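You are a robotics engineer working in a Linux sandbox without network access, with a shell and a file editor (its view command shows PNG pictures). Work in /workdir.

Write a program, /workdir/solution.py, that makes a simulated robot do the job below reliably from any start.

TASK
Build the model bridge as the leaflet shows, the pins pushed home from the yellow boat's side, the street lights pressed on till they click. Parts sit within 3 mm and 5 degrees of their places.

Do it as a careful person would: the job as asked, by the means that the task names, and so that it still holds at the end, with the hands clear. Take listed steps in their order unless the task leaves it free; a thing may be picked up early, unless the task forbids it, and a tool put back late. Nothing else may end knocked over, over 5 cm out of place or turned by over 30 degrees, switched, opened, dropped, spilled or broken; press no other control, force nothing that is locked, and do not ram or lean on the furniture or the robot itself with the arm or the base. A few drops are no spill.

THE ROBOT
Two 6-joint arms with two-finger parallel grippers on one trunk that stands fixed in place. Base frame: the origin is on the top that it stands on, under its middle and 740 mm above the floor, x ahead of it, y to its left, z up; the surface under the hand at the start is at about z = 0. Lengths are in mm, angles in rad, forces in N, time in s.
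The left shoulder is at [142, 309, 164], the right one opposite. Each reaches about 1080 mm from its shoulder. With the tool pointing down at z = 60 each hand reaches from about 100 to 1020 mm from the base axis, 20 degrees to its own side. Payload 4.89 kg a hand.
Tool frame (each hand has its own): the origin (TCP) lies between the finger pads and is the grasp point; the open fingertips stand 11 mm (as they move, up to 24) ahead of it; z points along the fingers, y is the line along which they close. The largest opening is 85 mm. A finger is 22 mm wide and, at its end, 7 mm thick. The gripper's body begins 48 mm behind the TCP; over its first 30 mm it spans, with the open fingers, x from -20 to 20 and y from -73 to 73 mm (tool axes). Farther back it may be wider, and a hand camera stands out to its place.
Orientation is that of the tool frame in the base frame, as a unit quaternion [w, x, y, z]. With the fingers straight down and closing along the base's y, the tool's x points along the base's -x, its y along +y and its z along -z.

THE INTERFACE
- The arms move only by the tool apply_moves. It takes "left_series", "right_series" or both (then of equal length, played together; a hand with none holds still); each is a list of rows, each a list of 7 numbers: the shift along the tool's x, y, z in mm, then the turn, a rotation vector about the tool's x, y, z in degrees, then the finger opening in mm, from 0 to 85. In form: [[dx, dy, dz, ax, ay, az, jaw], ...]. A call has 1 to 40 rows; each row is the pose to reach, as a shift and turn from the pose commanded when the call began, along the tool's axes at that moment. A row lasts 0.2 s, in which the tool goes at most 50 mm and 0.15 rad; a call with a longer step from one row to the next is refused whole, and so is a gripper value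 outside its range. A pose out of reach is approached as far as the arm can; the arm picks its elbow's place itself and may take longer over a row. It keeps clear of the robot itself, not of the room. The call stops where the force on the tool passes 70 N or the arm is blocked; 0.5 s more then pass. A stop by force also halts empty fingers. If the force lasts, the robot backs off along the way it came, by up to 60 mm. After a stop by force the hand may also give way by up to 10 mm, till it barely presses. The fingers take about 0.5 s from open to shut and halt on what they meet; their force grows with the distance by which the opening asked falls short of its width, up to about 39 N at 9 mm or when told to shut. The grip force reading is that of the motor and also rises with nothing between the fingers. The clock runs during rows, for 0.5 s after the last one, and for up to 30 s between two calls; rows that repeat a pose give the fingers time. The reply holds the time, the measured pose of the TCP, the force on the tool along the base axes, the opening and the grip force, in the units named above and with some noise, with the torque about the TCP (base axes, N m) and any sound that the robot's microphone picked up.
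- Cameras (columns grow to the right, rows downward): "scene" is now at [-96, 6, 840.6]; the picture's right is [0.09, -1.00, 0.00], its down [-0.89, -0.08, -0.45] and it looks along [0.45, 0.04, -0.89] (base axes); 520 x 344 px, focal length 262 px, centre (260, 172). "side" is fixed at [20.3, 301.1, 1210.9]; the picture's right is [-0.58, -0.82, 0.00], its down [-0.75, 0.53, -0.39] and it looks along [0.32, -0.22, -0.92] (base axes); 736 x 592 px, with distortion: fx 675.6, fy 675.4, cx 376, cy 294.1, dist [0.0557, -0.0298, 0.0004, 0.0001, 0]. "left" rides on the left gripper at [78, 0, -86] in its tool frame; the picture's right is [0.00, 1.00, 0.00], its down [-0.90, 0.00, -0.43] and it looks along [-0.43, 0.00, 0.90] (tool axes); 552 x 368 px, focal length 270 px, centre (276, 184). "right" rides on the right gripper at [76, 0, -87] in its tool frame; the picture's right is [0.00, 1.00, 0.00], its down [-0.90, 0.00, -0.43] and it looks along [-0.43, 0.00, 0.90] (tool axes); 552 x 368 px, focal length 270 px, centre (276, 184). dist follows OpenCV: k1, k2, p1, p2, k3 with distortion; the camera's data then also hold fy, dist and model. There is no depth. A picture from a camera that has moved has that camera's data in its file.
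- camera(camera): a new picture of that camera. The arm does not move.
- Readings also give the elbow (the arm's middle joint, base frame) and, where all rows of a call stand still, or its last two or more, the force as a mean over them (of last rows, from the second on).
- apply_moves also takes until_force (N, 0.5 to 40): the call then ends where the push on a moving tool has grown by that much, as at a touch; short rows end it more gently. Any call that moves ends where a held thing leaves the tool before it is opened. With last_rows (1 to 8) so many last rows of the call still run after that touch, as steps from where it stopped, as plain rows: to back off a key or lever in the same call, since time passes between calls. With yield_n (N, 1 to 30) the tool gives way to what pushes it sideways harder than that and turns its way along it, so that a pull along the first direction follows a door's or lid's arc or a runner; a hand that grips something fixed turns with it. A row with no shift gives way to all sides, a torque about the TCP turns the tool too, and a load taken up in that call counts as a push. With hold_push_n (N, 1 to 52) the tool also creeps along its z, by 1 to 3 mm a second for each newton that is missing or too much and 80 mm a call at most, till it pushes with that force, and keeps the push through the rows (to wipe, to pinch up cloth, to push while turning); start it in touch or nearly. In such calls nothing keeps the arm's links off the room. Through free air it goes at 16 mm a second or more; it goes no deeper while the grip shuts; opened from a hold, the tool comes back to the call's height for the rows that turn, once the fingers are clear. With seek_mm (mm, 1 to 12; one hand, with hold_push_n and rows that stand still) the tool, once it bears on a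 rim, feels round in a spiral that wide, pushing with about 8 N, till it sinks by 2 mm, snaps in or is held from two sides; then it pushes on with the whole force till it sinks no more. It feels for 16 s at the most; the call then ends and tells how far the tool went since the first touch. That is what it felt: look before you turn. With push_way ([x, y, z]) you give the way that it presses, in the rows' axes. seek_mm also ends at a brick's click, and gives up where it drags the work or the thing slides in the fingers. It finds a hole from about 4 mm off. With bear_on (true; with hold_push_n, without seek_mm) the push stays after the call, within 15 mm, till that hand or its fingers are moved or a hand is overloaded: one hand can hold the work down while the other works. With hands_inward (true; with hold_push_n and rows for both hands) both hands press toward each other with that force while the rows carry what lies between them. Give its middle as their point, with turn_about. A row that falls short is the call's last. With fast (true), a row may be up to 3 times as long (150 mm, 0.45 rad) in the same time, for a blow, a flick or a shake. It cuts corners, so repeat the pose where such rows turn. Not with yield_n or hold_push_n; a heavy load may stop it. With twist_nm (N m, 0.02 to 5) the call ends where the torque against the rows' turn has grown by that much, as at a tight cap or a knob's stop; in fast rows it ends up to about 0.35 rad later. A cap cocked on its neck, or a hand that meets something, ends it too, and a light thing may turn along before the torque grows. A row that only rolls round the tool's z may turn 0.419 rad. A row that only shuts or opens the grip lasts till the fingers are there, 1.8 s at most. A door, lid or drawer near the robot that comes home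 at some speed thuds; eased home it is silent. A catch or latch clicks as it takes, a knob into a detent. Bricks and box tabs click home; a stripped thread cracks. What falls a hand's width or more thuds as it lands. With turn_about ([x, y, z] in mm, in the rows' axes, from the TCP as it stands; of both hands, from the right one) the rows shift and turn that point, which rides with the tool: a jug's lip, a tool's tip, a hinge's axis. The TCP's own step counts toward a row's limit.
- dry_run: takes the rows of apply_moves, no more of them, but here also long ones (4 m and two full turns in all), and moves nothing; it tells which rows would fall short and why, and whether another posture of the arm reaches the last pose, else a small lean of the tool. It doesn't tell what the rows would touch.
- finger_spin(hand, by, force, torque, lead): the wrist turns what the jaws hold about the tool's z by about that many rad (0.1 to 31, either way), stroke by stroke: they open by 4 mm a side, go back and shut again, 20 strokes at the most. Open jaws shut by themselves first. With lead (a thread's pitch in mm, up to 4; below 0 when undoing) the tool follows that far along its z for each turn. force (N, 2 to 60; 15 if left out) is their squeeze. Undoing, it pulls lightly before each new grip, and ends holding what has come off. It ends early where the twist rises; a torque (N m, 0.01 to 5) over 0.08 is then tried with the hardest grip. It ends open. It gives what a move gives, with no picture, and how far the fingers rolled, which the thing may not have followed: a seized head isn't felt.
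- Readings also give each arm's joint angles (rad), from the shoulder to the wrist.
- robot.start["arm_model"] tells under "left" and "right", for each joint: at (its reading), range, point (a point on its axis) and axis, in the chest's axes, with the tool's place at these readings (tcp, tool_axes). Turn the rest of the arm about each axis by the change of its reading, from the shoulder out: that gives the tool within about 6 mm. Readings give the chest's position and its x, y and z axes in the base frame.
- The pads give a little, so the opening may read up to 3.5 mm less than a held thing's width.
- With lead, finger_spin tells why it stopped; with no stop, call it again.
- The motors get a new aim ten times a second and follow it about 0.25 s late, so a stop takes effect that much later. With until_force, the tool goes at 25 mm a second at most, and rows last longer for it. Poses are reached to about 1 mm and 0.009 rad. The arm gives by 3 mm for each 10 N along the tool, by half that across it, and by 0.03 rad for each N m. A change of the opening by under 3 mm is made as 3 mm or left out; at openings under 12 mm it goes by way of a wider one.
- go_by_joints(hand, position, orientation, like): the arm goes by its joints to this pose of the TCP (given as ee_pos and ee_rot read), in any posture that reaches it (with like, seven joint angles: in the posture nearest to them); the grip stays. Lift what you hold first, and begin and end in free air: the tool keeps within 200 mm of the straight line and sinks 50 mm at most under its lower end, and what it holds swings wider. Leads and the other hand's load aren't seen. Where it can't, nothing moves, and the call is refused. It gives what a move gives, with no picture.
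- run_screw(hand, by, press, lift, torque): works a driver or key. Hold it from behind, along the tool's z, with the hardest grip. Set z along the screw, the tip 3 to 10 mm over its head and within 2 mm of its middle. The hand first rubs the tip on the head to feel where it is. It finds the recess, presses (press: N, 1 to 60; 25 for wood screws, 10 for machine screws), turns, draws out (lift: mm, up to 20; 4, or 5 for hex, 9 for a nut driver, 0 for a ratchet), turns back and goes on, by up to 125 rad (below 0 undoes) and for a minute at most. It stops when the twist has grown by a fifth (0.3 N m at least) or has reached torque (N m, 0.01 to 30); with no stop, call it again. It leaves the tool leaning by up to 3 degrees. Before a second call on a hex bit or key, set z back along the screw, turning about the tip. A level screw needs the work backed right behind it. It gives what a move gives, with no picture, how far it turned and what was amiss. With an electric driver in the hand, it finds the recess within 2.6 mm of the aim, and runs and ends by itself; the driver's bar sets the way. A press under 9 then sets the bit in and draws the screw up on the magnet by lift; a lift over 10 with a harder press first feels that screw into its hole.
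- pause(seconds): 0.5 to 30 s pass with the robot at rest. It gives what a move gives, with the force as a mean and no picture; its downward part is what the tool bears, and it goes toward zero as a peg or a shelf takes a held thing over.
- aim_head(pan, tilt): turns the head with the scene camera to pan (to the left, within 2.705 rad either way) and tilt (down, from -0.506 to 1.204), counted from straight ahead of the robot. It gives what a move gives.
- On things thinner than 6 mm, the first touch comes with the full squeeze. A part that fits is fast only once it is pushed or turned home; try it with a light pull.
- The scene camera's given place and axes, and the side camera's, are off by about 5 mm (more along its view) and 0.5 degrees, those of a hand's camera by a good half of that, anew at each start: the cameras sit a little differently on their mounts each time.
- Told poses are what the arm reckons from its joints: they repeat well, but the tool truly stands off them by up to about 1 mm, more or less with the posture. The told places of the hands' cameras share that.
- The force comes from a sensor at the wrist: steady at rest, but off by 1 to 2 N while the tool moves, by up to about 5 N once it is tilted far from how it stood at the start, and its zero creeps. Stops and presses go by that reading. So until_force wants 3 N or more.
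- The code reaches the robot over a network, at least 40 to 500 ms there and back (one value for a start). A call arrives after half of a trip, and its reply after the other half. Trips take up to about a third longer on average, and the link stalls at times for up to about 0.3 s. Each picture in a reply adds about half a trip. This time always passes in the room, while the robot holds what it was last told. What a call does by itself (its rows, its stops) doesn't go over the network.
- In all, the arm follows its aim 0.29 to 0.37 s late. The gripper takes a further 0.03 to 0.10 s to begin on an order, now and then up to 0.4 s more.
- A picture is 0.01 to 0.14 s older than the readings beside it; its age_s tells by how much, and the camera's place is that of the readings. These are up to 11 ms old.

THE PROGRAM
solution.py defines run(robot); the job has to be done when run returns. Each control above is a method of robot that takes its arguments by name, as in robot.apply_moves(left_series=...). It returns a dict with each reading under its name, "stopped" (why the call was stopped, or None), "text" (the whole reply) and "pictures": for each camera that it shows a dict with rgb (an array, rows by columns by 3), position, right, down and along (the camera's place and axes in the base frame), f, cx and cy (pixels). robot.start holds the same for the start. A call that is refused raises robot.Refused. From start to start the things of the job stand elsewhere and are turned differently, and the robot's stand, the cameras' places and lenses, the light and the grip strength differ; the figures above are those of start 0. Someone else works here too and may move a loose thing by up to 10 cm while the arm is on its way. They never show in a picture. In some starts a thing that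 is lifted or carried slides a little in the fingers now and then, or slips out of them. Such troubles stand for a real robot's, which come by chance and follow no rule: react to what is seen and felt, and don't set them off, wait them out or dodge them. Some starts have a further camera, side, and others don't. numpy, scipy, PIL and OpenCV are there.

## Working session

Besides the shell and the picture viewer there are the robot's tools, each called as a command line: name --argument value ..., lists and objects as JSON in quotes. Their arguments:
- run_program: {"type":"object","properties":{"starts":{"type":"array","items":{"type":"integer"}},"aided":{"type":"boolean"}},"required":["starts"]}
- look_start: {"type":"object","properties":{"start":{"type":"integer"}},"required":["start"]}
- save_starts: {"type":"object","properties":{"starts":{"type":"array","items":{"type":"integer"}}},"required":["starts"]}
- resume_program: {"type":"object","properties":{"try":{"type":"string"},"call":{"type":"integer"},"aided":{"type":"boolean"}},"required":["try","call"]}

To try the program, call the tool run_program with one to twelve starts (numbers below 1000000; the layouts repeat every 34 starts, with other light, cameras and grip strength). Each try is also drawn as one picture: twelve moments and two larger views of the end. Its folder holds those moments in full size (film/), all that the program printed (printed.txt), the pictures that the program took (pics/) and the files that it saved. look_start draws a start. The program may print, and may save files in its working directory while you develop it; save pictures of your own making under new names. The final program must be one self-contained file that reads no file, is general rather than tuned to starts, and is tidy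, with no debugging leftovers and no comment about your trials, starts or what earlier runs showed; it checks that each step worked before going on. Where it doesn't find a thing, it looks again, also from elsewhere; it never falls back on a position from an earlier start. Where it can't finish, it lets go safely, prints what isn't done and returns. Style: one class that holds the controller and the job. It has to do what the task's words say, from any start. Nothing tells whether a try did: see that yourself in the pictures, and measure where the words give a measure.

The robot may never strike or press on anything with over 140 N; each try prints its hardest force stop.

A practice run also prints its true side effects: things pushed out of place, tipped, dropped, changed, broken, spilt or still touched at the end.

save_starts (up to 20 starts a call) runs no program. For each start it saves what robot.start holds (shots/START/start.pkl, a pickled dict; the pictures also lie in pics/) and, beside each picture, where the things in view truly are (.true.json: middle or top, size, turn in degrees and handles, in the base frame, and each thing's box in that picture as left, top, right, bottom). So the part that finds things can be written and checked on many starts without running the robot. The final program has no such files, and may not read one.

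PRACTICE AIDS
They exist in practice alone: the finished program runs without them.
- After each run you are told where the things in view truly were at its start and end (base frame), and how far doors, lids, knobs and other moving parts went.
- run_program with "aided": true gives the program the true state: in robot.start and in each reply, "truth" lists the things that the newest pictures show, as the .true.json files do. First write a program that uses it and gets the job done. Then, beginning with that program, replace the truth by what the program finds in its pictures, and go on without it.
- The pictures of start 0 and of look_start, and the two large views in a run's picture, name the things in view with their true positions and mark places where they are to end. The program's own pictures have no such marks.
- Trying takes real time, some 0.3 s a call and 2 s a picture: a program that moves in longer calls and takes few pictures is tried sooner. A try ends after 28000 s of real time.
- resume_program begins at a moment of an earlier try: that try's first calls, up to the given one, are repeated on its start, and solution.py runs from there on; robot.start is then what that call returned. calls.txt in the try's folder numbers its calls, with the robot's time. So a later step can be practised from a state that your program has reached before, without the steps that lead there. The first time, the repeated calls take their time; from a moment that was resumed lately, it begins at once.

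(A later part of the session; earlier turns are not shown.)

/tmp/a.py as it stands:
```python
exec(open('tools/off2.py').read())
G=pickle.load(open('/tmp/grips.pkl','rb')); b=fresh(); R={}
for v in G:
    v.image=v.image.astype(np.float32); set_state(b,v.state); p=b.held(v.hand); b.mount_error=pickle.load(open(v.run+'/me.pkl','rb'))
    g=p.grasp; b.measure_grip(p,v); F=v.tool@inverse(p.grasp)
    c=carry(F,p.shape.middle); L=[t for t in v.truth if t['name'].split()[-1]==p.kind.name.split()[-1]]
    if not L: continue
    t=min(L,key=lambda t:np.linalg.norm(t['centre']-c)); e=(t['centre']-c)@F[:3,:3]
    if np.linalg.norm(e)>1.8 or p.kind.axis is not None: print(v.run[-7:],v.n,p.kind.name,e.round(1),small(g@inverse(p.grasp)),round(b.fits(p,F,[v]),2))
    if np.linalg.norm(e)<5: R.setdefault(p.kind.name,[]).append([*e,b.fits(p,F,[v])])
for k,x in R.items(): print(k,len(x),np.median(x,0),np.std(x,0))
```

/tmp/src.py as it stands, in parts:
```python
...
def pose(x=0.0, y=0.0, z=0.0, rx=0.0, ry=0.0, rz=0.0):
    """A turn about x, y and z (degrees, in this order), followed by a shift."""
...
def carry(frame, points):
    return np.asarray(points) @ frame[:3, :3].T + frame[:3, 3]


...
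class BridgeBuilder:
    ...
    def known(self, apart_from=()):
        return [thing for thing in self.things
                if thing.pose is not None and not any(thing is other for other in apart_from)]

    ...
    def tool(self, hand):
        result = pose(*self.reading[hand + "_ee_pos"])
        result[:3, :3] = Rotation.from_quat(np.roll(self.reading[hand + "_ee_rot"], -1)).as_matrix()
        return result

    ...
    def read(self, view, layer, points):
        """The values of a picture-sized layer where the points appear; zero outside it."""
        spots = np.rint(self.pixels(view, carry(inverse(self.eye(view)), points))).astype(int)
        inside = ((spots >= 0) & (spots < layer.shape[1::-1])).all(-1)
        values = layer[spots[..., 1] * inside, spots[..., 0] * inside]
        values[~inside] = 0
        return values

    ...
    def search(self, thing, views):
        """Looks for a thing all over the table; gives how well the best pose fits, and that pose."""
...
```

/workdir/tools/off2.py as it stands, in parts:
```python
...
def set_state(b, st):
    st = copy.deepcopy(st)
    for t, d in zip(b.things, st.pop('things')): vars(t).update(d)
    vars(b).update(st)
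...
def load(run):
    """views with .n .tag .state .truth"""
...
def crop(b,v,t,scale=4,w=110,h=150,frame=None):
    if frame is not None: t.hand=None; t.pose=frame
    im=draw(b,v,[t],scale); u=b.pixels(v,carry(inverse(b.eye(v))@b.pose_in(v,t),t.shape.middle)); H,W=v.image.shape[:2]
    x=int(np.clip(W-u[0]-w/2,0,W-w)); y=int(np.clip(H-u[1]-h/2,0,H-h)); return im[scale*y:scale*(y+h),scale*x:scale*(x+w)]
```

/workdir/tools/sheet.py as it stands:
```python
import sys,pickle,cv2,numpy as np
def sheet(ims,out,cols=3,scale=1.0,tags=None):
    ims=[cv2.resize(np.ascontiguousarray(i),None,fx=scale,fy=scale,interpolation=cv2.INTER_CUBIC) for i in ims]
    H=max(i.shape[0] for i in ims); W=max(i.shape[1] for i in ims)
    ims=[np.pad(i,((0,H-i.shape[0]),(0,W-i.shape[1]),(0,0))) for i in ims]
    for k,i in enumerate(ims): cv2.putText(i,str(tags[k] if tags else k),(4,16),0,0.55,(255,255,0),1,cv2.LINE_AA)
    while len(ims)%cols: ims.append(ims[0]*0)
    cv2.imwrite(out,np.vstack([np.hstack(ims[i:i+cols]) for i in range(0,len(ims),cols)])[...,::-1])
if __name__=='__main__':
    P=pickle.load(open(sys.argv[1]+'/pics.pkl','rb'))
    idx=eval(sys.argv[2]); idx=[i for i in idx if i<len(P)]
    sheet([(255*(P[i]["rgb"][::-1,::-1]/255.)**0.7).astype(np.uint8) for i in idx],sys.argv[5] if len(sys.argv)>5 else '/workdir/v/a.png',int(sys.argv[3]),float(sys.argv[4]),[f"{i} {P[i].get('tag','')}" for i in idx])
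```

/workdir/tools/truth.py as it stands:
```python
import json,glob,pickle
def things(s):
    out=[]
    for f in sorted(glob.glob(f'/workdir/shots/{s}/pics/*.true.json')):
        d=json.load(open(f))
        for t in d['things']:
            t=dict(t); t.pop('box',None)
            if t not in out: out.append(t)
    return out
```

```bash
cd /workdir; export OMP_NUM_THREADS=1; sed -i "s/; b.mount_error=pickle.load(open(v.run+'\/me.pkl','rb'))//" /tmp/a.py; time python /tmp/a.py; cat > tools/t_fall.py <<'E'
exec(open('tools/off2.py').read())
ims=[]
for a in sys.argv[1:]:
    r,n,name=a.split(':'); n=int(n); b,V=load('runs/'+r); W=[v for v in V if v.n>n and v.tag=='look_round'][:3]; set_state(b,W[0].state)
    spot=np.mean([v.tool[:3,3] for v in W],0)
    p=min([p for p in b.known() if name in p.kind.name],key=lambda p:np.linalg.norm((p.pose[:3,3]-spot)[:2])); p.pose=p.place=None; p.fallen=True
    t0=time.time(); o=b.search_lying
    def sl(*a,**k):
        x=o(*a,**k); print(round(x[0],2),end=' '); return x
    b.search_lying=sl
    s,F=b.search(p,W); c=carry(F,p.shape.middle); print('\n',r,round(s,2),c,F[2,:3],round(time.time()-t0,1),'s',min([(t['centre'],t['tilt']) for v in W for t in v.truth if name in t['name']]+[([999]*3,0)],key=lambda t:np.linalg.norm(t[0]-c)))
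    ims.append(np.vstack([crop(b,v,p,2,170,170,F) for v in W[:2]]))
cv2.imwrite('/tmp/a.png',np.hstack(ims)[...,::-1])
E
python tools/t_fall.py 012_start8:103:pier 012_start27:200:truss 012_start17:749:light 012_start3:755:light
```

```text
_start1 233 truss [0.2 3.2 0.9] [ 0.1 -3.4  0.1][-2.61 -0.03  0.13] 0.63
_start1 271 pin [ 1.2  0.  -1.6] [0.  0.5 1.7][-0.01 -0.1   0.7 ] 0.63
_start1 315 pin [-1.6  0.7  0.3] [ 2.9  0.4 -0.3][ 0.01 -0.81  0.28] 0.67
_start1 403 pin [-0.3  0.3 -0.8] [-0.2  0.2  0.2][ 0.16 -1.34  0.2 ] 0.7
_start1 494 pin [-2.9  0.5  3.3] [ 0.2 -0.1  1. ][ 0.03 -8.4  -0.02] 0.54
_start1 536 pin [-0.8  0.6 -1.9] [-1.3 -0.6 -6.8][-0.05 17.51 -0.38] 0.72
_start1 573 pin [-0.1  0.2 -0.5] [ 0.5 -0.3  0.6][-0.02 -1.61 -0.16] 0.65
start17 197 truss [ 0.5  1.7 -0.8] [0.2 0.1 0. ][-0.03  0.02 -0.12] 0.69
start17 257 pin [-0.7 -0.1  1. ] [ 0.3 -0.5 -0.1][ 0.22  0.19 -0.69] 0.7
start17 350 pin [ 0.  -0.  -0.6] [-0.2 -0.   0.1][-0.09 -0.73 -0.05] 0.72
start17 433 pin [-0.5 -0.3 -0.5] [0.1 0.2 0.2][ 0.07 -0.55  0.26] 0.61
start17 466 pin [-1.5 -0.2 -0.1] [0.7 0.5 0.2][ 0.16 -0.75  0.64] 0.52
start17 489 pin [-0.9  1.  -0.4] [ 0.4 -0.1 -0. ][ 0.17 -0.32  0.03] 0.57
start17 677 street light [-1.   0.3 -0.6] [0.  0.2 0.1][-0.01  0.18  0.01] 0.72
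start17 746 street light [-59.8  41.8 -68.2] [-0. -0.  0.][ 0.07  0.04 -0.  ] 0.71
_start2 244 truss [-0.   2.4 -0.5] [-0.3 -2.5  0.1][-1.97  0.18 -0.06] 0.62
_start2 287 pin [-0.4  0.8 -0.3] [0.4 0.1 0.3][ 0.12 -0.73  0.02] 0.73
_start2 316 pin [ 1.8 -0.1 -2. ] [0.1 0.2 2. ][-0.06 -0.04  0.01] 0.57
_start2 413 pin [ 0.1 -0.  -0.5] [ 0.2 -0.2  0.4][-0.04 -1.22 -0.3 ] 0.6
_start2 452 pin [-12.8   0.1  11.8] [  6.9  -0.1 -15.4][ 0.14 30.28 -0.04] 0.58
_start2 486 pin [-2.   0.1  0. ] [-0.3 -0.   0.3][-0.04 -0.97 -0.04] 0.8
_start3 207 pin [ 0.3  0.9 -0.5] [ 0.5 -0.6  0.4][-0.27 -0.81 -0.69] 0.63
_start3 291 pin [ 1.4  0.3 -1.1] [-0.1 -0.2  1.8][-0.08 -0.17 -0.23] 0.63
_start3 373 pin [-1.4 -0.1 -0.2] [0.5 0.2 0.3][ 0.09 -1.1   0.13] 0.65
_start3 752 street light [0.4 0.3 0. ] [ 0.  -0.2  0.1][-0.84  0.23  0.05] 0.56
start31 161 deck [-0.2  2.  -0.1] [-0.1  0.3 -0.1][ 0.28 -0.14  0.06] 0.7
start31 191 truss [-0.4  0.2 -3.4] [ 0.2 -1.1 -0.1][-1.05 -0.03 -0.02] 0.69
start31 278 pin [-0.6 -0.1 -0.8] [ 0.6 -0.3  0.5][-0.07 -0.91 -0.17] 0.61
start31 339 pin [ 0.8  0.3 -1.1] [ 0.5 -0.1  0.5][-0.03 -1.25 -0.13] 0.55
start31 380 pin [-0.2  0.6 -1.8] [ 0.3 -0.4  0.8][-0.21 -2.57 -0.64] 0.65
pier 14 [-0.19  0.06  0.2   0.56] [0.59 0.47 0.53 0.09]
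deck 6 [-0.09  0.84 -0.09  0.73] [0.22 0.99 0.32 0.05]
truss 11 [-0.21  1.09 -0.11  0.69] [0.3  1.29 1.14 0.05]
pin 21 [-0.35  0.17 -0.53  0.63] [1.12 0.37 1.11 0.07]
brace 11 [-0.03 -0.14  0.34  0.76] [0.52 0.55 0.35 0.07]
ramp 9 [-0.1   0.09 -0.19  0.77] [0.26 0.34 0.3  0.04]
street light 2 [-0.27  0.34 -0.28  0.64] [0.69 0.01 0.29 0.08]
0.66 0.47 0.77 0.63 0.7 0.7 0.7 0.16 0.7 0.7 0.7 0.7 
 012_start8 0.77 [145.17  95.5   16.  ] [0. 1. 0.] 3.3 s ([145.0, 95.0, 16.0], 90)
0.25 0.24 0.22 0.68 0.68 0.68 0.68 0.68 0.68 
 012_start27 0.68 [436.36 337.54  27.45] [ 1.   -0.   -0.02] 4.4 s ([437.0, 337.0, 28.0], 91)
0.41 0.76 0.67 0.69 0.67 0.65 
 012_start17 0.76 [ 369.27 -269.95    9.92] [-1.    0.   -0.01] 2.0 s ([369.0, -270.0, 10.0], 91)
0.3 0.36 0.51 0.34 0.25 0.0 
 012_start3 0.61 [373.5  285.12  62.53] [-0.01  0.    1.  ] 1.4 s ([374.0, 285.0, 61.0], 0)
real	0m10.629s
user	0m10.314s
sys	0m0.308s
```

View /tmp/a.png

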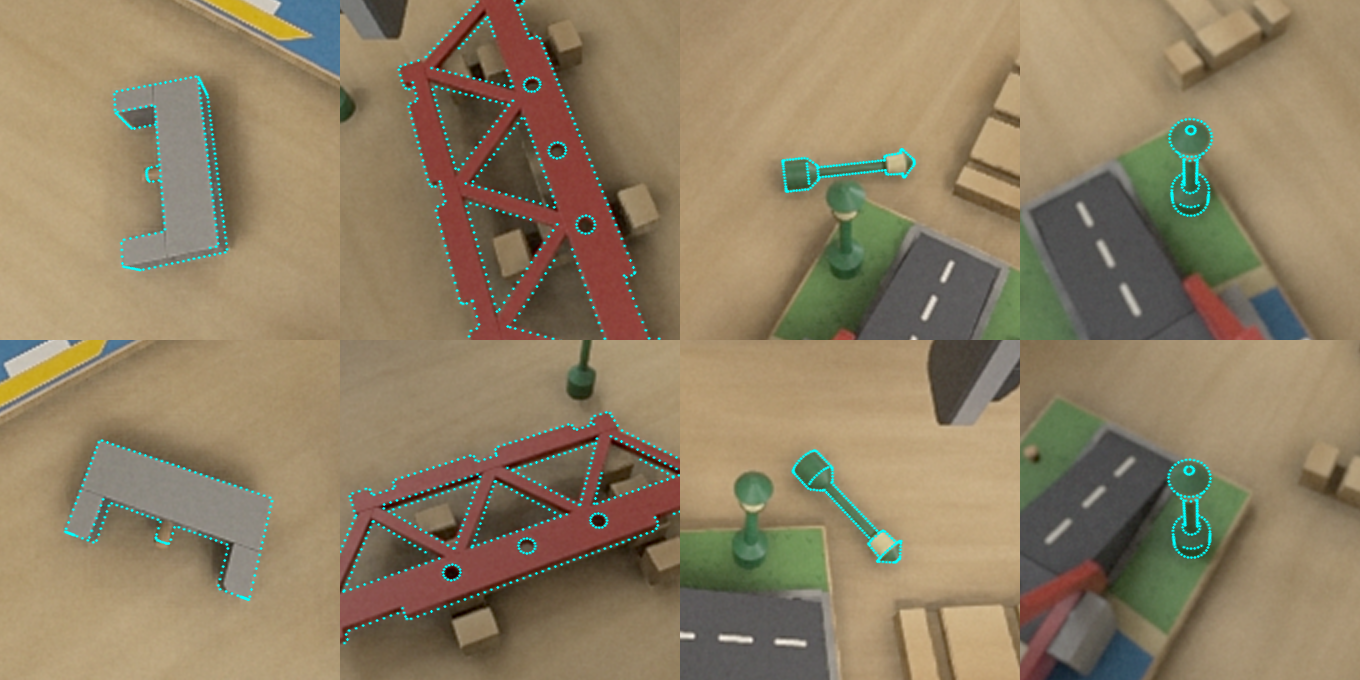

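```bash
cd /workdir && wc -l src/*.py && cat mk.py && cat src/a_geometry.py src/b_shapes.py
```

```text
  174 src/a_geometry.py
  251 src/b_shapes.py
  302 src/c_arm.py
  151 src/d_sight.py
  319 src/e_find.py
  414 src/f_job.py
  102 src/z_dev.py
 1713 total
# python mk.py final | dev [stop=N] [resume=runs/xxx:call]
import sys,glob,pickle,base64
src=''.join(open(f).read() for f in sorted(glob.glob('/workdir/src/[a-y]_*.py')))
if sys.argv[1]!='final':
    d=open('/workdir/src/z_dev.py').read(); o=dict(a.split('=') for a in sys.argv[2:])
    if 'stop' in o: d=d.replace('STOP_AFTER = None','STOP_AFTER = '+o['stop'])
    if 'resume' in o:
        run,n=o['resume'].split(':'); st=pickle.load(open(run+'/log.pkl','rb'))['marks'][int(n)]
        d=d.replace('RESUME = None','RESUME = '+repr(base64.b64encode(pickle.dumps(st))))
    src+=d
    if 'extra' in o: src+=open(o['extra']).read()
compile(src,'solution.py','exec'); open('/workdir/solution.py','w').write(src); print(src.count('\n'),'lines')
"""Builds the model bridge of the leaflet with two arms.

The hand cameras are calibrated on the printed base plate. Things are found by their colour and
measured by fitting their edges. Grasps and paths are planned against a model of the scene, parts
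are seated by feel, and each one is checked by sight before the next is begun.

Lengths are in mm. Poses are 4 x 4 matrices. The plate's frame lies on the table under its middle,
with x pointing away from the yellow boat and y along the road.
"""
import itertools
from contextlib import suppress
from functools import lru_cache
from types import SimpleNamespace as Record

import cv2
import numpy as np
from scipy.spatial import ConvexHull
from scipy.spatial.transform import Rotation

X, Y, Z = np.eye(3)


# ---------------------------------------------------------------------------------------- geometry

def pose(x=0.0, y=0.0, z=0.0, rx=0.0, ry=0.0, rz=0.0):
    """A turn about x, y and z (degrees, in this order), followed by a shift."""
    result = np.eye(4)
    if rx or ry or rz:
        result[:3, :3] = Rotation.from_euler("xyz", [rx, ry, rz], degrees=True).as_matrix()
    result[:3, 3] = x, y, z
    return result


def twist(change):
    """The pose for a shift and a rotation vector (rad), given as six numbers."""
    result = pose(*change[:3])
    result[:3, :3] = cv2.Rodrigues(np.asarray(change[3:6], float))[0]
    return result


def inverse(frame):
    result = np.eye(4)
    result[:3, :3] = frame[:3, :3].T
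    result[:3, 3] = -frame[:3, 3] @ frame[:3, :3]
    return result


def carry(frame, points):
    return np.asarray(points) @ frame[:3, :3].T + frame[:3, 3]


def unit(vectors):
    return vectors / (np.linalg.norm(vectors, axis=-1, keepdims=True) + 1e-12)


def turn_of(frame):
    return Rotation.from_matrix(frame[..., :3, :3]).as_rotvec()


def angle_of(frame):
    return np.linalg.norm(turn_of(frame), axis=-1)


def nudged(frame, pivot, change):
    """A pose after a small shift and turn along the outer axes, about one of its own points."""
    centre = carry(frame, pivot)
    return pose(*centre) @ twist(change) @ pose(*-centre) @ frame


def line(start, end, step=35.0):
    """The poses of a straight move, without the first."""
    shift, turn = end[:3, 3] - start[:3, 3], turn_of(inverse(start) @ end)
    count = int(max(np.linalg.norm(shift) / step, np.linalg.norm(turn) / 0.12)) + 1
    return np.array([pose(*shift * share) @ start @ twist([0, 0, 0, *turn * share])
                     for share in np.arange(1, count + 1) / count])


def thinned(points, cell):
    return points[np.sort(np.unique(np.floor(points[:, :3] / cell), axis=0, return_index=True)[1])]


def lattice(xs, ys, step, z=0.0):
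    return np.stack(np.broadcast_arrays(np.arange(*xs, step)[:, None], np.arange(*ys, step), float(z)), axis=-1)


def box(xs, ys, zs):
    return np.array(list(itertools.product(xs, ys, zs)), float)


def prism(profile, axis, ends):
    return np.array([np.insert(np.array(corner, float), axis, end) for corner in profile for end in ends])


def circle(radius, a=0.0, b=0.0, sides=16):
    angles = (np.arange(sides) + 0.5) * 2 * np.pi / sides
    return np.c_[a + radius * np.cos(angles), b + radius * np.sin(angles)]


def turned(axis, *rings):
    """The corners of a turned piece, from rings given as (place along the axis, radius)."""
    return np.vstack([prism(circle(radius * 1.005), axis, [at]) for at, radius in rings])


def bar(start, end, width):
    side = unit(np.subtract(end, start))[::-1] * [width / 2, -width / 2]
    return [start + side, start - side, end - side, end + side]


def stroke(profile, axis, at, facing=1, closed=False):
    """Lines drawn on a face, as (start, end, the face's normal)."""
    points = prism(profile, axis, [at])
    ends = np.roll(points, -1, axis=0) if closed else points[1:]
    return [(a, b, np.eye(3)[axis] * facing) for a, b in zip(points, ends)]


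def make_shape(pieces, lines=(), spacing=3.0, bevel=0.0):
    """A shape made of convex pieces, each (colour, corners), with samples of its edges and skin."""
    planes, edges, skin, colours = [], [], [], []
    chance = np.random.default_rng(0)

    def sample_edge(a, b, normals, widths, sharp):
        count = max(1, round(np.linalg.norm(b - a) / spacing))
        for share in (np.arange(count) + 0.5) / count:
            edges.append([*(a + share * (b - a)), *unit(b - a), *normals[0], *normals[1], *widths, sharp])

    for colour, corners in pieces:
        hull = ConvexHull(corners)
        planes.append(np.unique(hull.equations.round(5) + 0.0, axis=0))
        for face, triangle in enumerate(hull.simplices):
            a, b, c = corners[triangle]
            count = int(np.linalg.norm(np.cross(b - a, c - a)) / (8 * spacing ** 2) + chance.random())
            skin += [[*point, *hull.equations[face, :3]] for point in chance.dirichlet([1] * 3, count) @ [a, b, c]]
            colours += [colour] * count
            for opposite, other in enumerate(hull.neighbors[face]):
                pair = hull.equations[[face, other]]
                bend = pair[0, :3] @ pair[1, :3]
                if other > face and bend < 0.9999:
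                    a, b = corners[np.delete(triangle, opposite)]
                    away = np.linalg.norm(np.cross(corners - a, unit(b - a)), axis=1)
                    widths = [away[abs(corners @ plane[:3] + plane[3]) < 1e-3].max() for plane in pair]
                    sample_edge(a, b, pair[:, :3], widths, bend < 0.8)
    for a, b, normal in lines:
        sample_edge(a, b, [normal, normal], [20, 20], True)

    corners = np.vstack([piece for _, piece in pieces])
    middle = (corners.min(0) + corners.max(0)) / 2
    shape = Record(pieces=pieces, corners=corners, middle=middle, planes=np.vstack(planes).astype(np.float32),
                   firsts=np.cumsum([0] + [len(group) for group in planes[:-1]]), bevel=bevel,
                   radius=np.linalg.norm(corners - middle, axis=1).max())
    edges, skin = np.array(edges), np.array(skin)
    across = 0.3 * (edges[:, 6:9] - edges[:, 9:12])
    seam = np.minimum(distance_to(shape, edges[:, :3] + across), distance_to(shape, edges[:, :3] - across)) < -0.05
    outside = distance_to(shape, skin[:, :3] + 0.3 * skin[:, 3:]) > 0
    shape.edges, shape.skin, shape.colours = edges[~seam], skin[outside], np.array(colours)[outside]
    return shape


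def distance_to(shape, points):
    """A lower bound of each point's distance from a shape, in the shape's frame; negative inside."""
    heights = shape.planes[:, :3] @ np.asarray(points, np.float32).T + shape.planes[:, 3:]
    return np.min([group.max(0) for group in np.split(heights, shape.firsts[1:])], axis=0)


def blocked_by(shape, eye, points, swell):
    """Which sight lines from an eye to points pass through a shape that is swollen by some mm."""
    normals, offsets = shape.planes[:, :3], shape.planes[:, 3:] - np.float32(swell)
    near = normals @ np.asarray(eye, np.float32)[:, None] + offsets
    far = normals @ np.asarray(points, np.float32).T + offsets
    crossing = np.abs(near) / np.maximum(np.sign(near) * (near - far), 1e-6)
    enter, leave = np.where(near > 0, crossing, 0), np.where(near > 0, 1, np.minimum(crossing, 1))
    groups = zip(np.split(enter, shape.firsts[1:]), np.split(leave, shape.firsts[1:]))
    return np.any([a.max(0) < b.min(0) for a, b in groups], axis=0)


# ----------------------------------------------------------------------------------------- the kit

PLATE_TOP = 16.0
SIDES = (-1, 1)


def plate_shape():
    """Its edges are those of its print, drawn with the darker side on their left."""
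    top, rim, end = PLATE_TOP, 73.0, 218.0
    bank = np.array([(rim, 104.7), (0, 113.5), (-rim, 100.5)])
    meadow = np.array([(-36, end), (-rim, end), (-rim, 113.6), (0, 126.7), (rim, 117.9), (rim, end), (36, end)])
    hull = [(-56.9, -17.5), (-56.9, -48.9), (-70.6, -30.6), (-70.6, 34.9), (-56.9, 48.8), (-56.9, 22.2)]
    cabin = [(-56.9, 22.2), (-46.8, 22.2), (-46.8, -17.5), (-56.9, -17.5)]
    paths = [bank, -bank, meadow, -meadow, hull, cabin, [-bank[2], bank[0]], [bank[2], (-rim, 45)],
             [(-rim, -45), -bank[0]]]
    pieces = [("ground", box((-75, 75), (-220, 220), (0, top - 0.5))),
              ("print", prism([*bank, *-bank], 2, (top - 0.5, top))),
              ("yellow", prism(hull, 2, (top - 0.5, top))), ("white", prism(cabin, 2, (top - 0.5, top)))]
    for b in SIDES:
        pieces += [("print", prism(b * meadow, 2, (top - 0.5, top))),
                   ("grey", box((-31, 31), (b * 212.7, b * 218), (top, top + 3)))]
        for a in SIDES:
            pieces.append(("grey", box((a * 25.8, a * 32), (b * 125, b * 213), (top, top + 6))))
            pieces += [("", turned(2, (top, 4), (top + high, 4)) + (a * x, b * y, 0))
                       for x, y, high in ((16, 95, 13), (57, 172, 10))]
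    shape = make_shape(pieces, [mark for path in paths for mark in stroke(path, 2, top)], spacing=4.0)
    shape.edges = shape.edges[(shape.edges[:, 6:9] == shape.edges[:, 9:12]).all(1)]
    return shape


def pier_shape():
    pieces = [("grey", box((-47, 47), (-16, 16), (0, 26))), ("", turned(2, (26, 4), (35.5, 4), (36.5, 3)))]
    pieces += [("grey", box((side * 34.2, side * 47), (-16, 16), (26, 48))) for side in SIDES]
    holes = [mark for side in SIDES for mark in stroke(circle(4.5, side * 16), 2, 26, closed=True)]
    return make_shape(pieces, holes, bevel=0.2)


def dashes(middles, length, height, slope=0.0):
    """The outlines of a road's centre line."""
    marks = [np.array([(x, y, height + slope * y) for x, y in np.add(bar((0, -length / 2), (0, length / 2), 2.6), (0, at))])
             for at in middles]
    return [(a, b, unit(Z - slope * Y)) for mark in marks for a, b in zip(mark, np.roll(mark, 1, axis=0))]


def deck_shape():
    holes = [mark for side in SIDES for mark in stroke(circle(5, 0, side * 95), 2, 18, closed=True)]
    return make_shape([("black", box((-25, 25), (-111, 111), (0, 18)))], holes + dashes(range(-64, 65, 32), 18.4, 18))


def truss_shape():
    spans = [((-124, 124), (6, 26)), ((-78, 78), (0, 6)), ((-88, 88), (73, 82))]
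    pieces, holes = [], []
    for s in SIDES:
        spans += [((s * 112, s * 124), (0, 6)), ((s * 7.5, s * 60.5), (82, 88)), ((s * 75.5, s * 88), (82, 88))]
        joints = np.array([(118, 22), (80, 76), (40, 22), (0, 76)]) * (s, 1)
        pieces += [("red", prism(bar(a, b, 8), 0, (-4, 4))) for a, b in zip(joints, joints[1:])]
        holes += [mark for y in (-46, 0, 46) for mark in stroke(circle(5, y, 15), 0, s * 4, s, closed=True)]
    return make_shape(pieces + [("red", box((-4, 4), ys, zs)) for ys, zs in spans], holes, spacing=4.0)


def pin_shape():
    return make_shape([("yellow", turned(0, (-20, 9), (0, 9))), ("", turned(0, (0, 4), (70, 4), (73, 2.5)))],
                      spacing=2.0, bevel=0.33)


def brace_shape():
    feet = [("white", box(xs, (-7, 7), (0, 5))) for xs in ((-45, -34.5), (-24.8, 24.8), (34.5, 45))]
    return make_shape(feet + [("white", box((-45, 45), (-7, 7), (5, 18)))], spacing=2.5)


def ramp_shape():
    return make_shape([("black", prism([(-50, 0), (50, 0), (50, 3), (-50, 44)], 0, (-25, 25)))],
                      dashes((-29.7, 0, 29.7), 17, 23.5, -0.41), bevel=0.2)


def light_shape():
    pieces = [("green", (0, 10.45), (15.5, 10.45), (22.3, 4.8)), ("green", (22.3, 3.35), (69, 3.35)),
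              ("", (69, 6.35), (80.7, 7.05)), ("green", (80.7, 9.55), (88, 2))]
    return make_shape([(colour, turned(2, *rings)) for colour, *rings in pieces], spacing=2.0)


def leaflet_shape():
    return make_shape([("paper", prism([(0, 2), (3, 0), (151, 257), (148, 259)], 1, (-209, 209))),
                       ("paper", box((3, 196), (-209, 209), (0, 2))),
                       ("paper", prism([(60, 2), (196, 2), (120, 200)], 1, (-130, 130)))], spacing=12.0)


def rack_shape():
    blocks = [("", box(xs, (side * 49, side * 71), (0, 28))) for side in SIDES
              for xs in ((-45, -29), (-19, 19), (29, 45))]
    return make_shape(blocks + [("", box((side * 12, side * 36), (-71, 71), (0, 7.5))) for side in SIDES], spacing=5.0)


def cradle_shape():
    lands = [("", box((-28, 28), ys, (9, 15))) for ys in ((-65, -51), (-41, -5), (5, 41), (51, 65))]
    return make_shape(lands + [("", box((-28, 28), (-65, 65), (0, 9)))])


def flat_pattern(xs, ys, z, step, coloured):
    """Probes on a level area: +1 where it should show a thing's colour and -1 where not."""
    return np.array([[x, y, z, *Z, 1 if coloured(x, y) else -1] for x, y, _ in lattice(xs, ys, step).reshape(-1, 3)])


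def fingertip(gap):
    """How far the fingertips stand ahead of the TCP at an opening."""
    return np.sqrt(57.5 ** 2 - (gap / 2 - 5.6) ** 2) - 33.1


@lru_cache(maxsize=None)
def gripper_shape(gap):
    half, tip = gap / 2, fingertip(gap)
    knuckle = np.array([57 + 0.085 * gap, -64 - 0.27 * gap])
    pieces = [("", prism([(-22, -48), (22, -48), (42, -83), (38, -105), (-38, -105), (-42, -83)], 0, (-13, 13))),
              ("", turned(2, (-160, 38), (-100, 38))), ("", box((-58, -30), (-17, 17), (-122, -83)))]
    for side in SIDES:
        flip = np.array([side, 1])
        joint, heel = np.array([half + 7.5, tip - 44.5]), np.array([half + 24, tip - 50])
        pieces += [("pad", box((-11, 11), (side * half, side * (half + 7)), (tip - 37.5, tip))),
                   ("", box((-7.5, 7.5), (side * (half + 7), side * (half + 13.5)), (tip - 38, tip - 6))),
                   ("", box((-13.5, 13.5), (side * (half + 1.5), side * (half + 15)), (tip - 52, tip - 37.5))),
                   ("", prism(bar(joint * flip, np.array([13.2, -80]) * flip, 12), 0, (-18.5, 18.5))),
                   ("", prism(bar(joint * flip, heel * flip, 13), 0, (-7, 7))),
                   ("", prism(np.vstack([circle(7.5, *end * flip, 8) for end in (heel, knuckle)]), 0, (-11, 11)))]
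    return make_shape(pieces, spacing=6.0)


def pad_edges():
    """Samples of the edges of the wide open finger pads, in the tool's frame."""
    lines = np.array([((-10.8, 42.7, -26), (-10.8, 42.7, 9)), ((-9, 42.7, 11.15), (9, 42.7, 11.15)),
                      ((10.8, 44.3, -25), (10.8, 44.3, 9)), ((10.8, 49.55, -25), (10.8, 49.55, -2))])
    return np.array([[*point, *unit(b - a), 0] for side in SIDES for a, b in lines * (1, side, 1)
                     for point in np.linspace(a, b, 10)])


@lru_cache(maxsize=None)
def hand_points(gap):
    """Points all over the gripper and its camera, in the tool's frame."""
    camera = make_shape([("", box((66, 104), (-17, 17), (-120, -80))), ("", box((35, 70), (-12, 12), (-135, -105)))],
                        spacing=6.0)
    shapes = gripper_shape(gap), camera
    tips = np.vstack([corners for colour, corners in shapes[0].pieces if colour == "pad"])
    rest = np.vstack([part[:, :3] for shape in shapes for part in (shape.corners, shape.edges, shape.skin)])
    return np.vstack([tips, thinned(rest[rest[:, 2] > -30], 5), thinned(rest[rest[:, 2] <= -30], 11)])


def make_kind(name, shape, colour, rests=((0, 0, 0),), falls=(), mark=None, probes=None, **more):
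    """A kind of thing. Its rests, each (turn about x, turn about y, height), are the ways it is laid out.
    Its falls, each (turn about x, turn about y), are other ways in which it can lie on the table."""
    if probes is None:
        probes = np.insert(np.random.default_rng(0).permutation(shape.skin[shape.colours == colour])[:240], 6, 1, axis=1)
    focus = (probes[:, :3].min(0) + probes[:, :3].max(0)) / 2

    def lying(rx, ry, height=0):
        turn = pose(rx=rx, ry=ry)
        return pose(*-carry(turn, focus)[:2], height - carry(turn, shape.corners)[:, 2].min()) @ turn

    return Record(**{"name": name, "shape": shape, "colour": colour, "probes": probes, "focus": focus,
                     "mark": mark, "marks": shape.skin[shape.colours == str(mark), :3],
                     "rests": [lying(*rest) for rest in rests], "falls": [lying(*fall) for fall in falls],
                     "upright": lying(*rests[0][:2]), "twins": [pose(), pose(rz=180)], "lookalikes": [0], "axis": None,
                     "way": -Z, "slant": 0.0, "enough": 3.0, "feelers": (X, Y), **more})


def make_grasps(width, sites, tilts, reaches):
    """Tool poses in a part's frame. The fingers come down on a site, close along its y and reach so far
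    below it. Earlier sites and reaches are liked better."""
    grasps = []
    for (rank, site), tilt, (order, reach), flip in itertools.product(sites, tilts, enumerate(reaches), (0, 180)):
        depth = (reach - 11 * abs(np.sin(np.radians(tilt)))) / np.cos(np.radians(tilt))
        frame = site @ pose(ry=180 - tilt) @ pose(z=depth - fingertip(width), rz=flip)
        grasps.append(Record(frame=frame, width=width, cost=rank + 0.7 * order))
    return grasps


def make_scenery():
    foot = flat_pattern((-21, 190), (-231, 232), 0, 14, lambda x, y: x > 0 and abs(y) < 209)
    grooves = flat_pattern((-24, 25), (-60, 61), 13, 4, lambda x, y: abs((y + 23) % 46 - 23) < 5)
    grooves[:, 6] -= grooves[:, 6].mean()
    return [make_kind("plate", plate_shape(), "print", mark="yellow", lookalikes=(0, 180)),
            make_kind("leaflet", leaflet_shape(), "paper", probes=foot),
            make_kind("cradle", cradle_shape(), "shade", probes=grooves), make_kind("rack", rack_shape(), "")]


def make_kit():
    """The kinds of parts in the leaflet's order, with their places on the plate. A part goes in along its
    way, and meets the others over the last mm of it, its lead; it enters farther out by its slant. If it
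    sticks before it is near enough, it is tried a little aside along its feelers. Round parts have an axis.
    The last grasps of each kind serve to set it up again after a fall."""
    tilts, steep, slanting = (0, -15, 15, -30, 30, -45, 45, -55, 55), (0, -15, 15, -30, 30), (0, -45, 45)
    round_about = [pose(rz=turn) for turn in range(0, 360, 30)]
    pier = make_kind(
        "pier", pier_shape(), "grey", falls=[(0, 90), (90, 0), (180, 0)], lead=13,
        places=[pose(0, y, 16) for y in (-95, 95)],
        grasps=make_grasps(32, [(abs(x) / 15, pose(x, 0, 15)) for x in (0, -14, 14, -28, 28)], tilts, (10, 3))
        + make_grasps(13, [(4, pose(x, 0, 40, rz=90)) for x in (-40.6, 40.6)], tilts, (11,))
        + make_grasps(32, [(abs(x) / 15, pose(x, 0, 13, rx=180)) for x in (0, -28, 28)], slanting, (10,)))
    deck = make_kind(
        "deck", deck_shape(), "black", falls=[(90, 0), (180, 0)], lead=11, places=[pose(0, 0, 42)], feelers=(Y, X),
        grasps=make_grasps(50, [(abs(y) / 15, pose(0, y, 10, rz=90)) for y in (0, -20, 20)], tilts, (7, 3))
        + make_grasps(50, [(0, pose(0, 0, 8, rx=180, rz=90))], slanting, (7,)))
    truss = make_kind(
        "truss", truss_shape(), "red", [(0, 0, 8)], falls=[(0, 0), (0, 90)], lead=24, slant=0.7,
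        places=[pose(x, 0, 36) for x in (29.6, -29.6)],
        grasps=make_grasps(8, [(abs(y) / 20, pose(0, y, 78, rz=90)) for y in (0, -25, 25)], tilts, (12,))
        + make_grasps(8, [(3, pose(0, 20 * a, 49, rx=36.5 * a) @ pose(ry=90 * b)) for a in SIDES for b in SIDES],
                      slanting + (-55, 55), (8, 2.6)))
    pin = make_kind(
        "pin", pin_shape(), "yellow", [(0, 4.1, 0), (0, 0, 4.1)], lead=73, way=X, axis=X, enough=1.0, twins=[pose()],
        lookalikes=range(0, 360, 5), places=[pose(-33.6, y, 51) for y in (-46, 0, 46)], feelers=(Z, Y),
        grasps=make_grasps(18, [(0, pose(-15))], (20, 30, 40), (7.2,))
        + make_grasps(18, [(1, pose(-15))], (11,), (7.2,))
        + make_grasps(18, [(0, pose(-10))], steep + (-45, -55), (7.2,)))
    brace = make_kind(
        "brace", brace_shape(), "white", falls=[(0, 90), (90, 0), (180, 0)], lead=10,
        places=[pose(0, y, 114) for y in (-68, 0, 68)], enough=2.5,
        grasps=make_grasps(14, [(abs(x) / 12, pose(x, 0, 10)) for x in (0, -8, 8, -30, 30)], tilts, (7, 3))
        + make_grasps(14, [(abs(x) / 30, pose(x, 0, 8, rx=180)) for x in (0, -25, 25)], slanting, (7,))
        + make_grasps(18, [(abs(x) / 30, pose(x, 0, 9, rx=90 * s)) for x in (0, -12, 12) for s in SIDES], slanting, (5,)))
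    ramp = make_kind(
        "ramp", ramp_shape(), "black", falls=[(90, 0), (0, 90), (0, -90), (202.3, 0)], lead=6, twins=[pose()],
        places=[pose(rz=turn) @ pose(0, 162, 16) for turn in (0, 180)], enough=2.0,
        grasps=make_grasps(50, [(abs(y + 12) / 12, pose(0, y, min(19, 17 - y / 4), rz=90)) for y in (-12, -2, -32, 18)],
                           tilts, (9,))
        + make_grasps(50, [(0, pose(0, -15, 15, rx=202.3) @ pose(rz=90))], (0, -56, 56), (9,))
        + make_grasps(31, [(0, pose(0, -12, 15.6, ry=90 * s) @ pose(rz=-90)) for s in SIDES], (45,), (7,)))
    light = make_kind(
        "street light", light_shape(), "green", falls=[(0, 90.8)], lead=10, axis=Z, enough=5.0, twins=round_about,
        places=[pose(x, y, 16) for x in (-57, 57) for y in (-172, 172)],
        grasps=make_grasps(21, [(0, turn @ pose(3, 0, 11)) for turn in round_about], (35, 45, 55), (8.3,))
        + make_grasps(21, [(1, pose(0.3, 0, 11))], (45,), (8.3,))
        + make_grasps(21, [(0, pose(0, 0, 8, ry=-90))], steep, (8,)))
    return [pier, deck, truss, pin, brace, ramp, light]


def way_in(kind, place, side=1):
    """The poses by which a part nears its place. A ramp barely fits between the trusses, so it slides in with
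    one corner first, eases that truss aside, and then turns straight."""
    if kind.name != "ramp":
        return np.array([pose(*-kind.way * (kind.lead + 12)) @ place])
    side = -side * np.sign(place[0, 0])
    return np.array([place @ pose(side * (25 - aside), out - 50, 10, rz=-side * turn) @ pose(-25 * side, 50)
                     for aside, out, turn in ((3.5, 20, 8), (3.5, 8.5, 8), (0.3, 8.5, 8), (0, 8.5, 0), (0, 0.3, 0))])


def levelled(kind, frame):
    """A pose in which a round part is turned about its own axis as it is in its rests."""
    if kind.axis is None:
        return frame
    return max((frame @ twist([0, 0, 0, *kind.axis * turn]) for turn in np.radians(range(360))),
               key=lambda rolled: rolled[2, 2] - rolled[2, 0])
```

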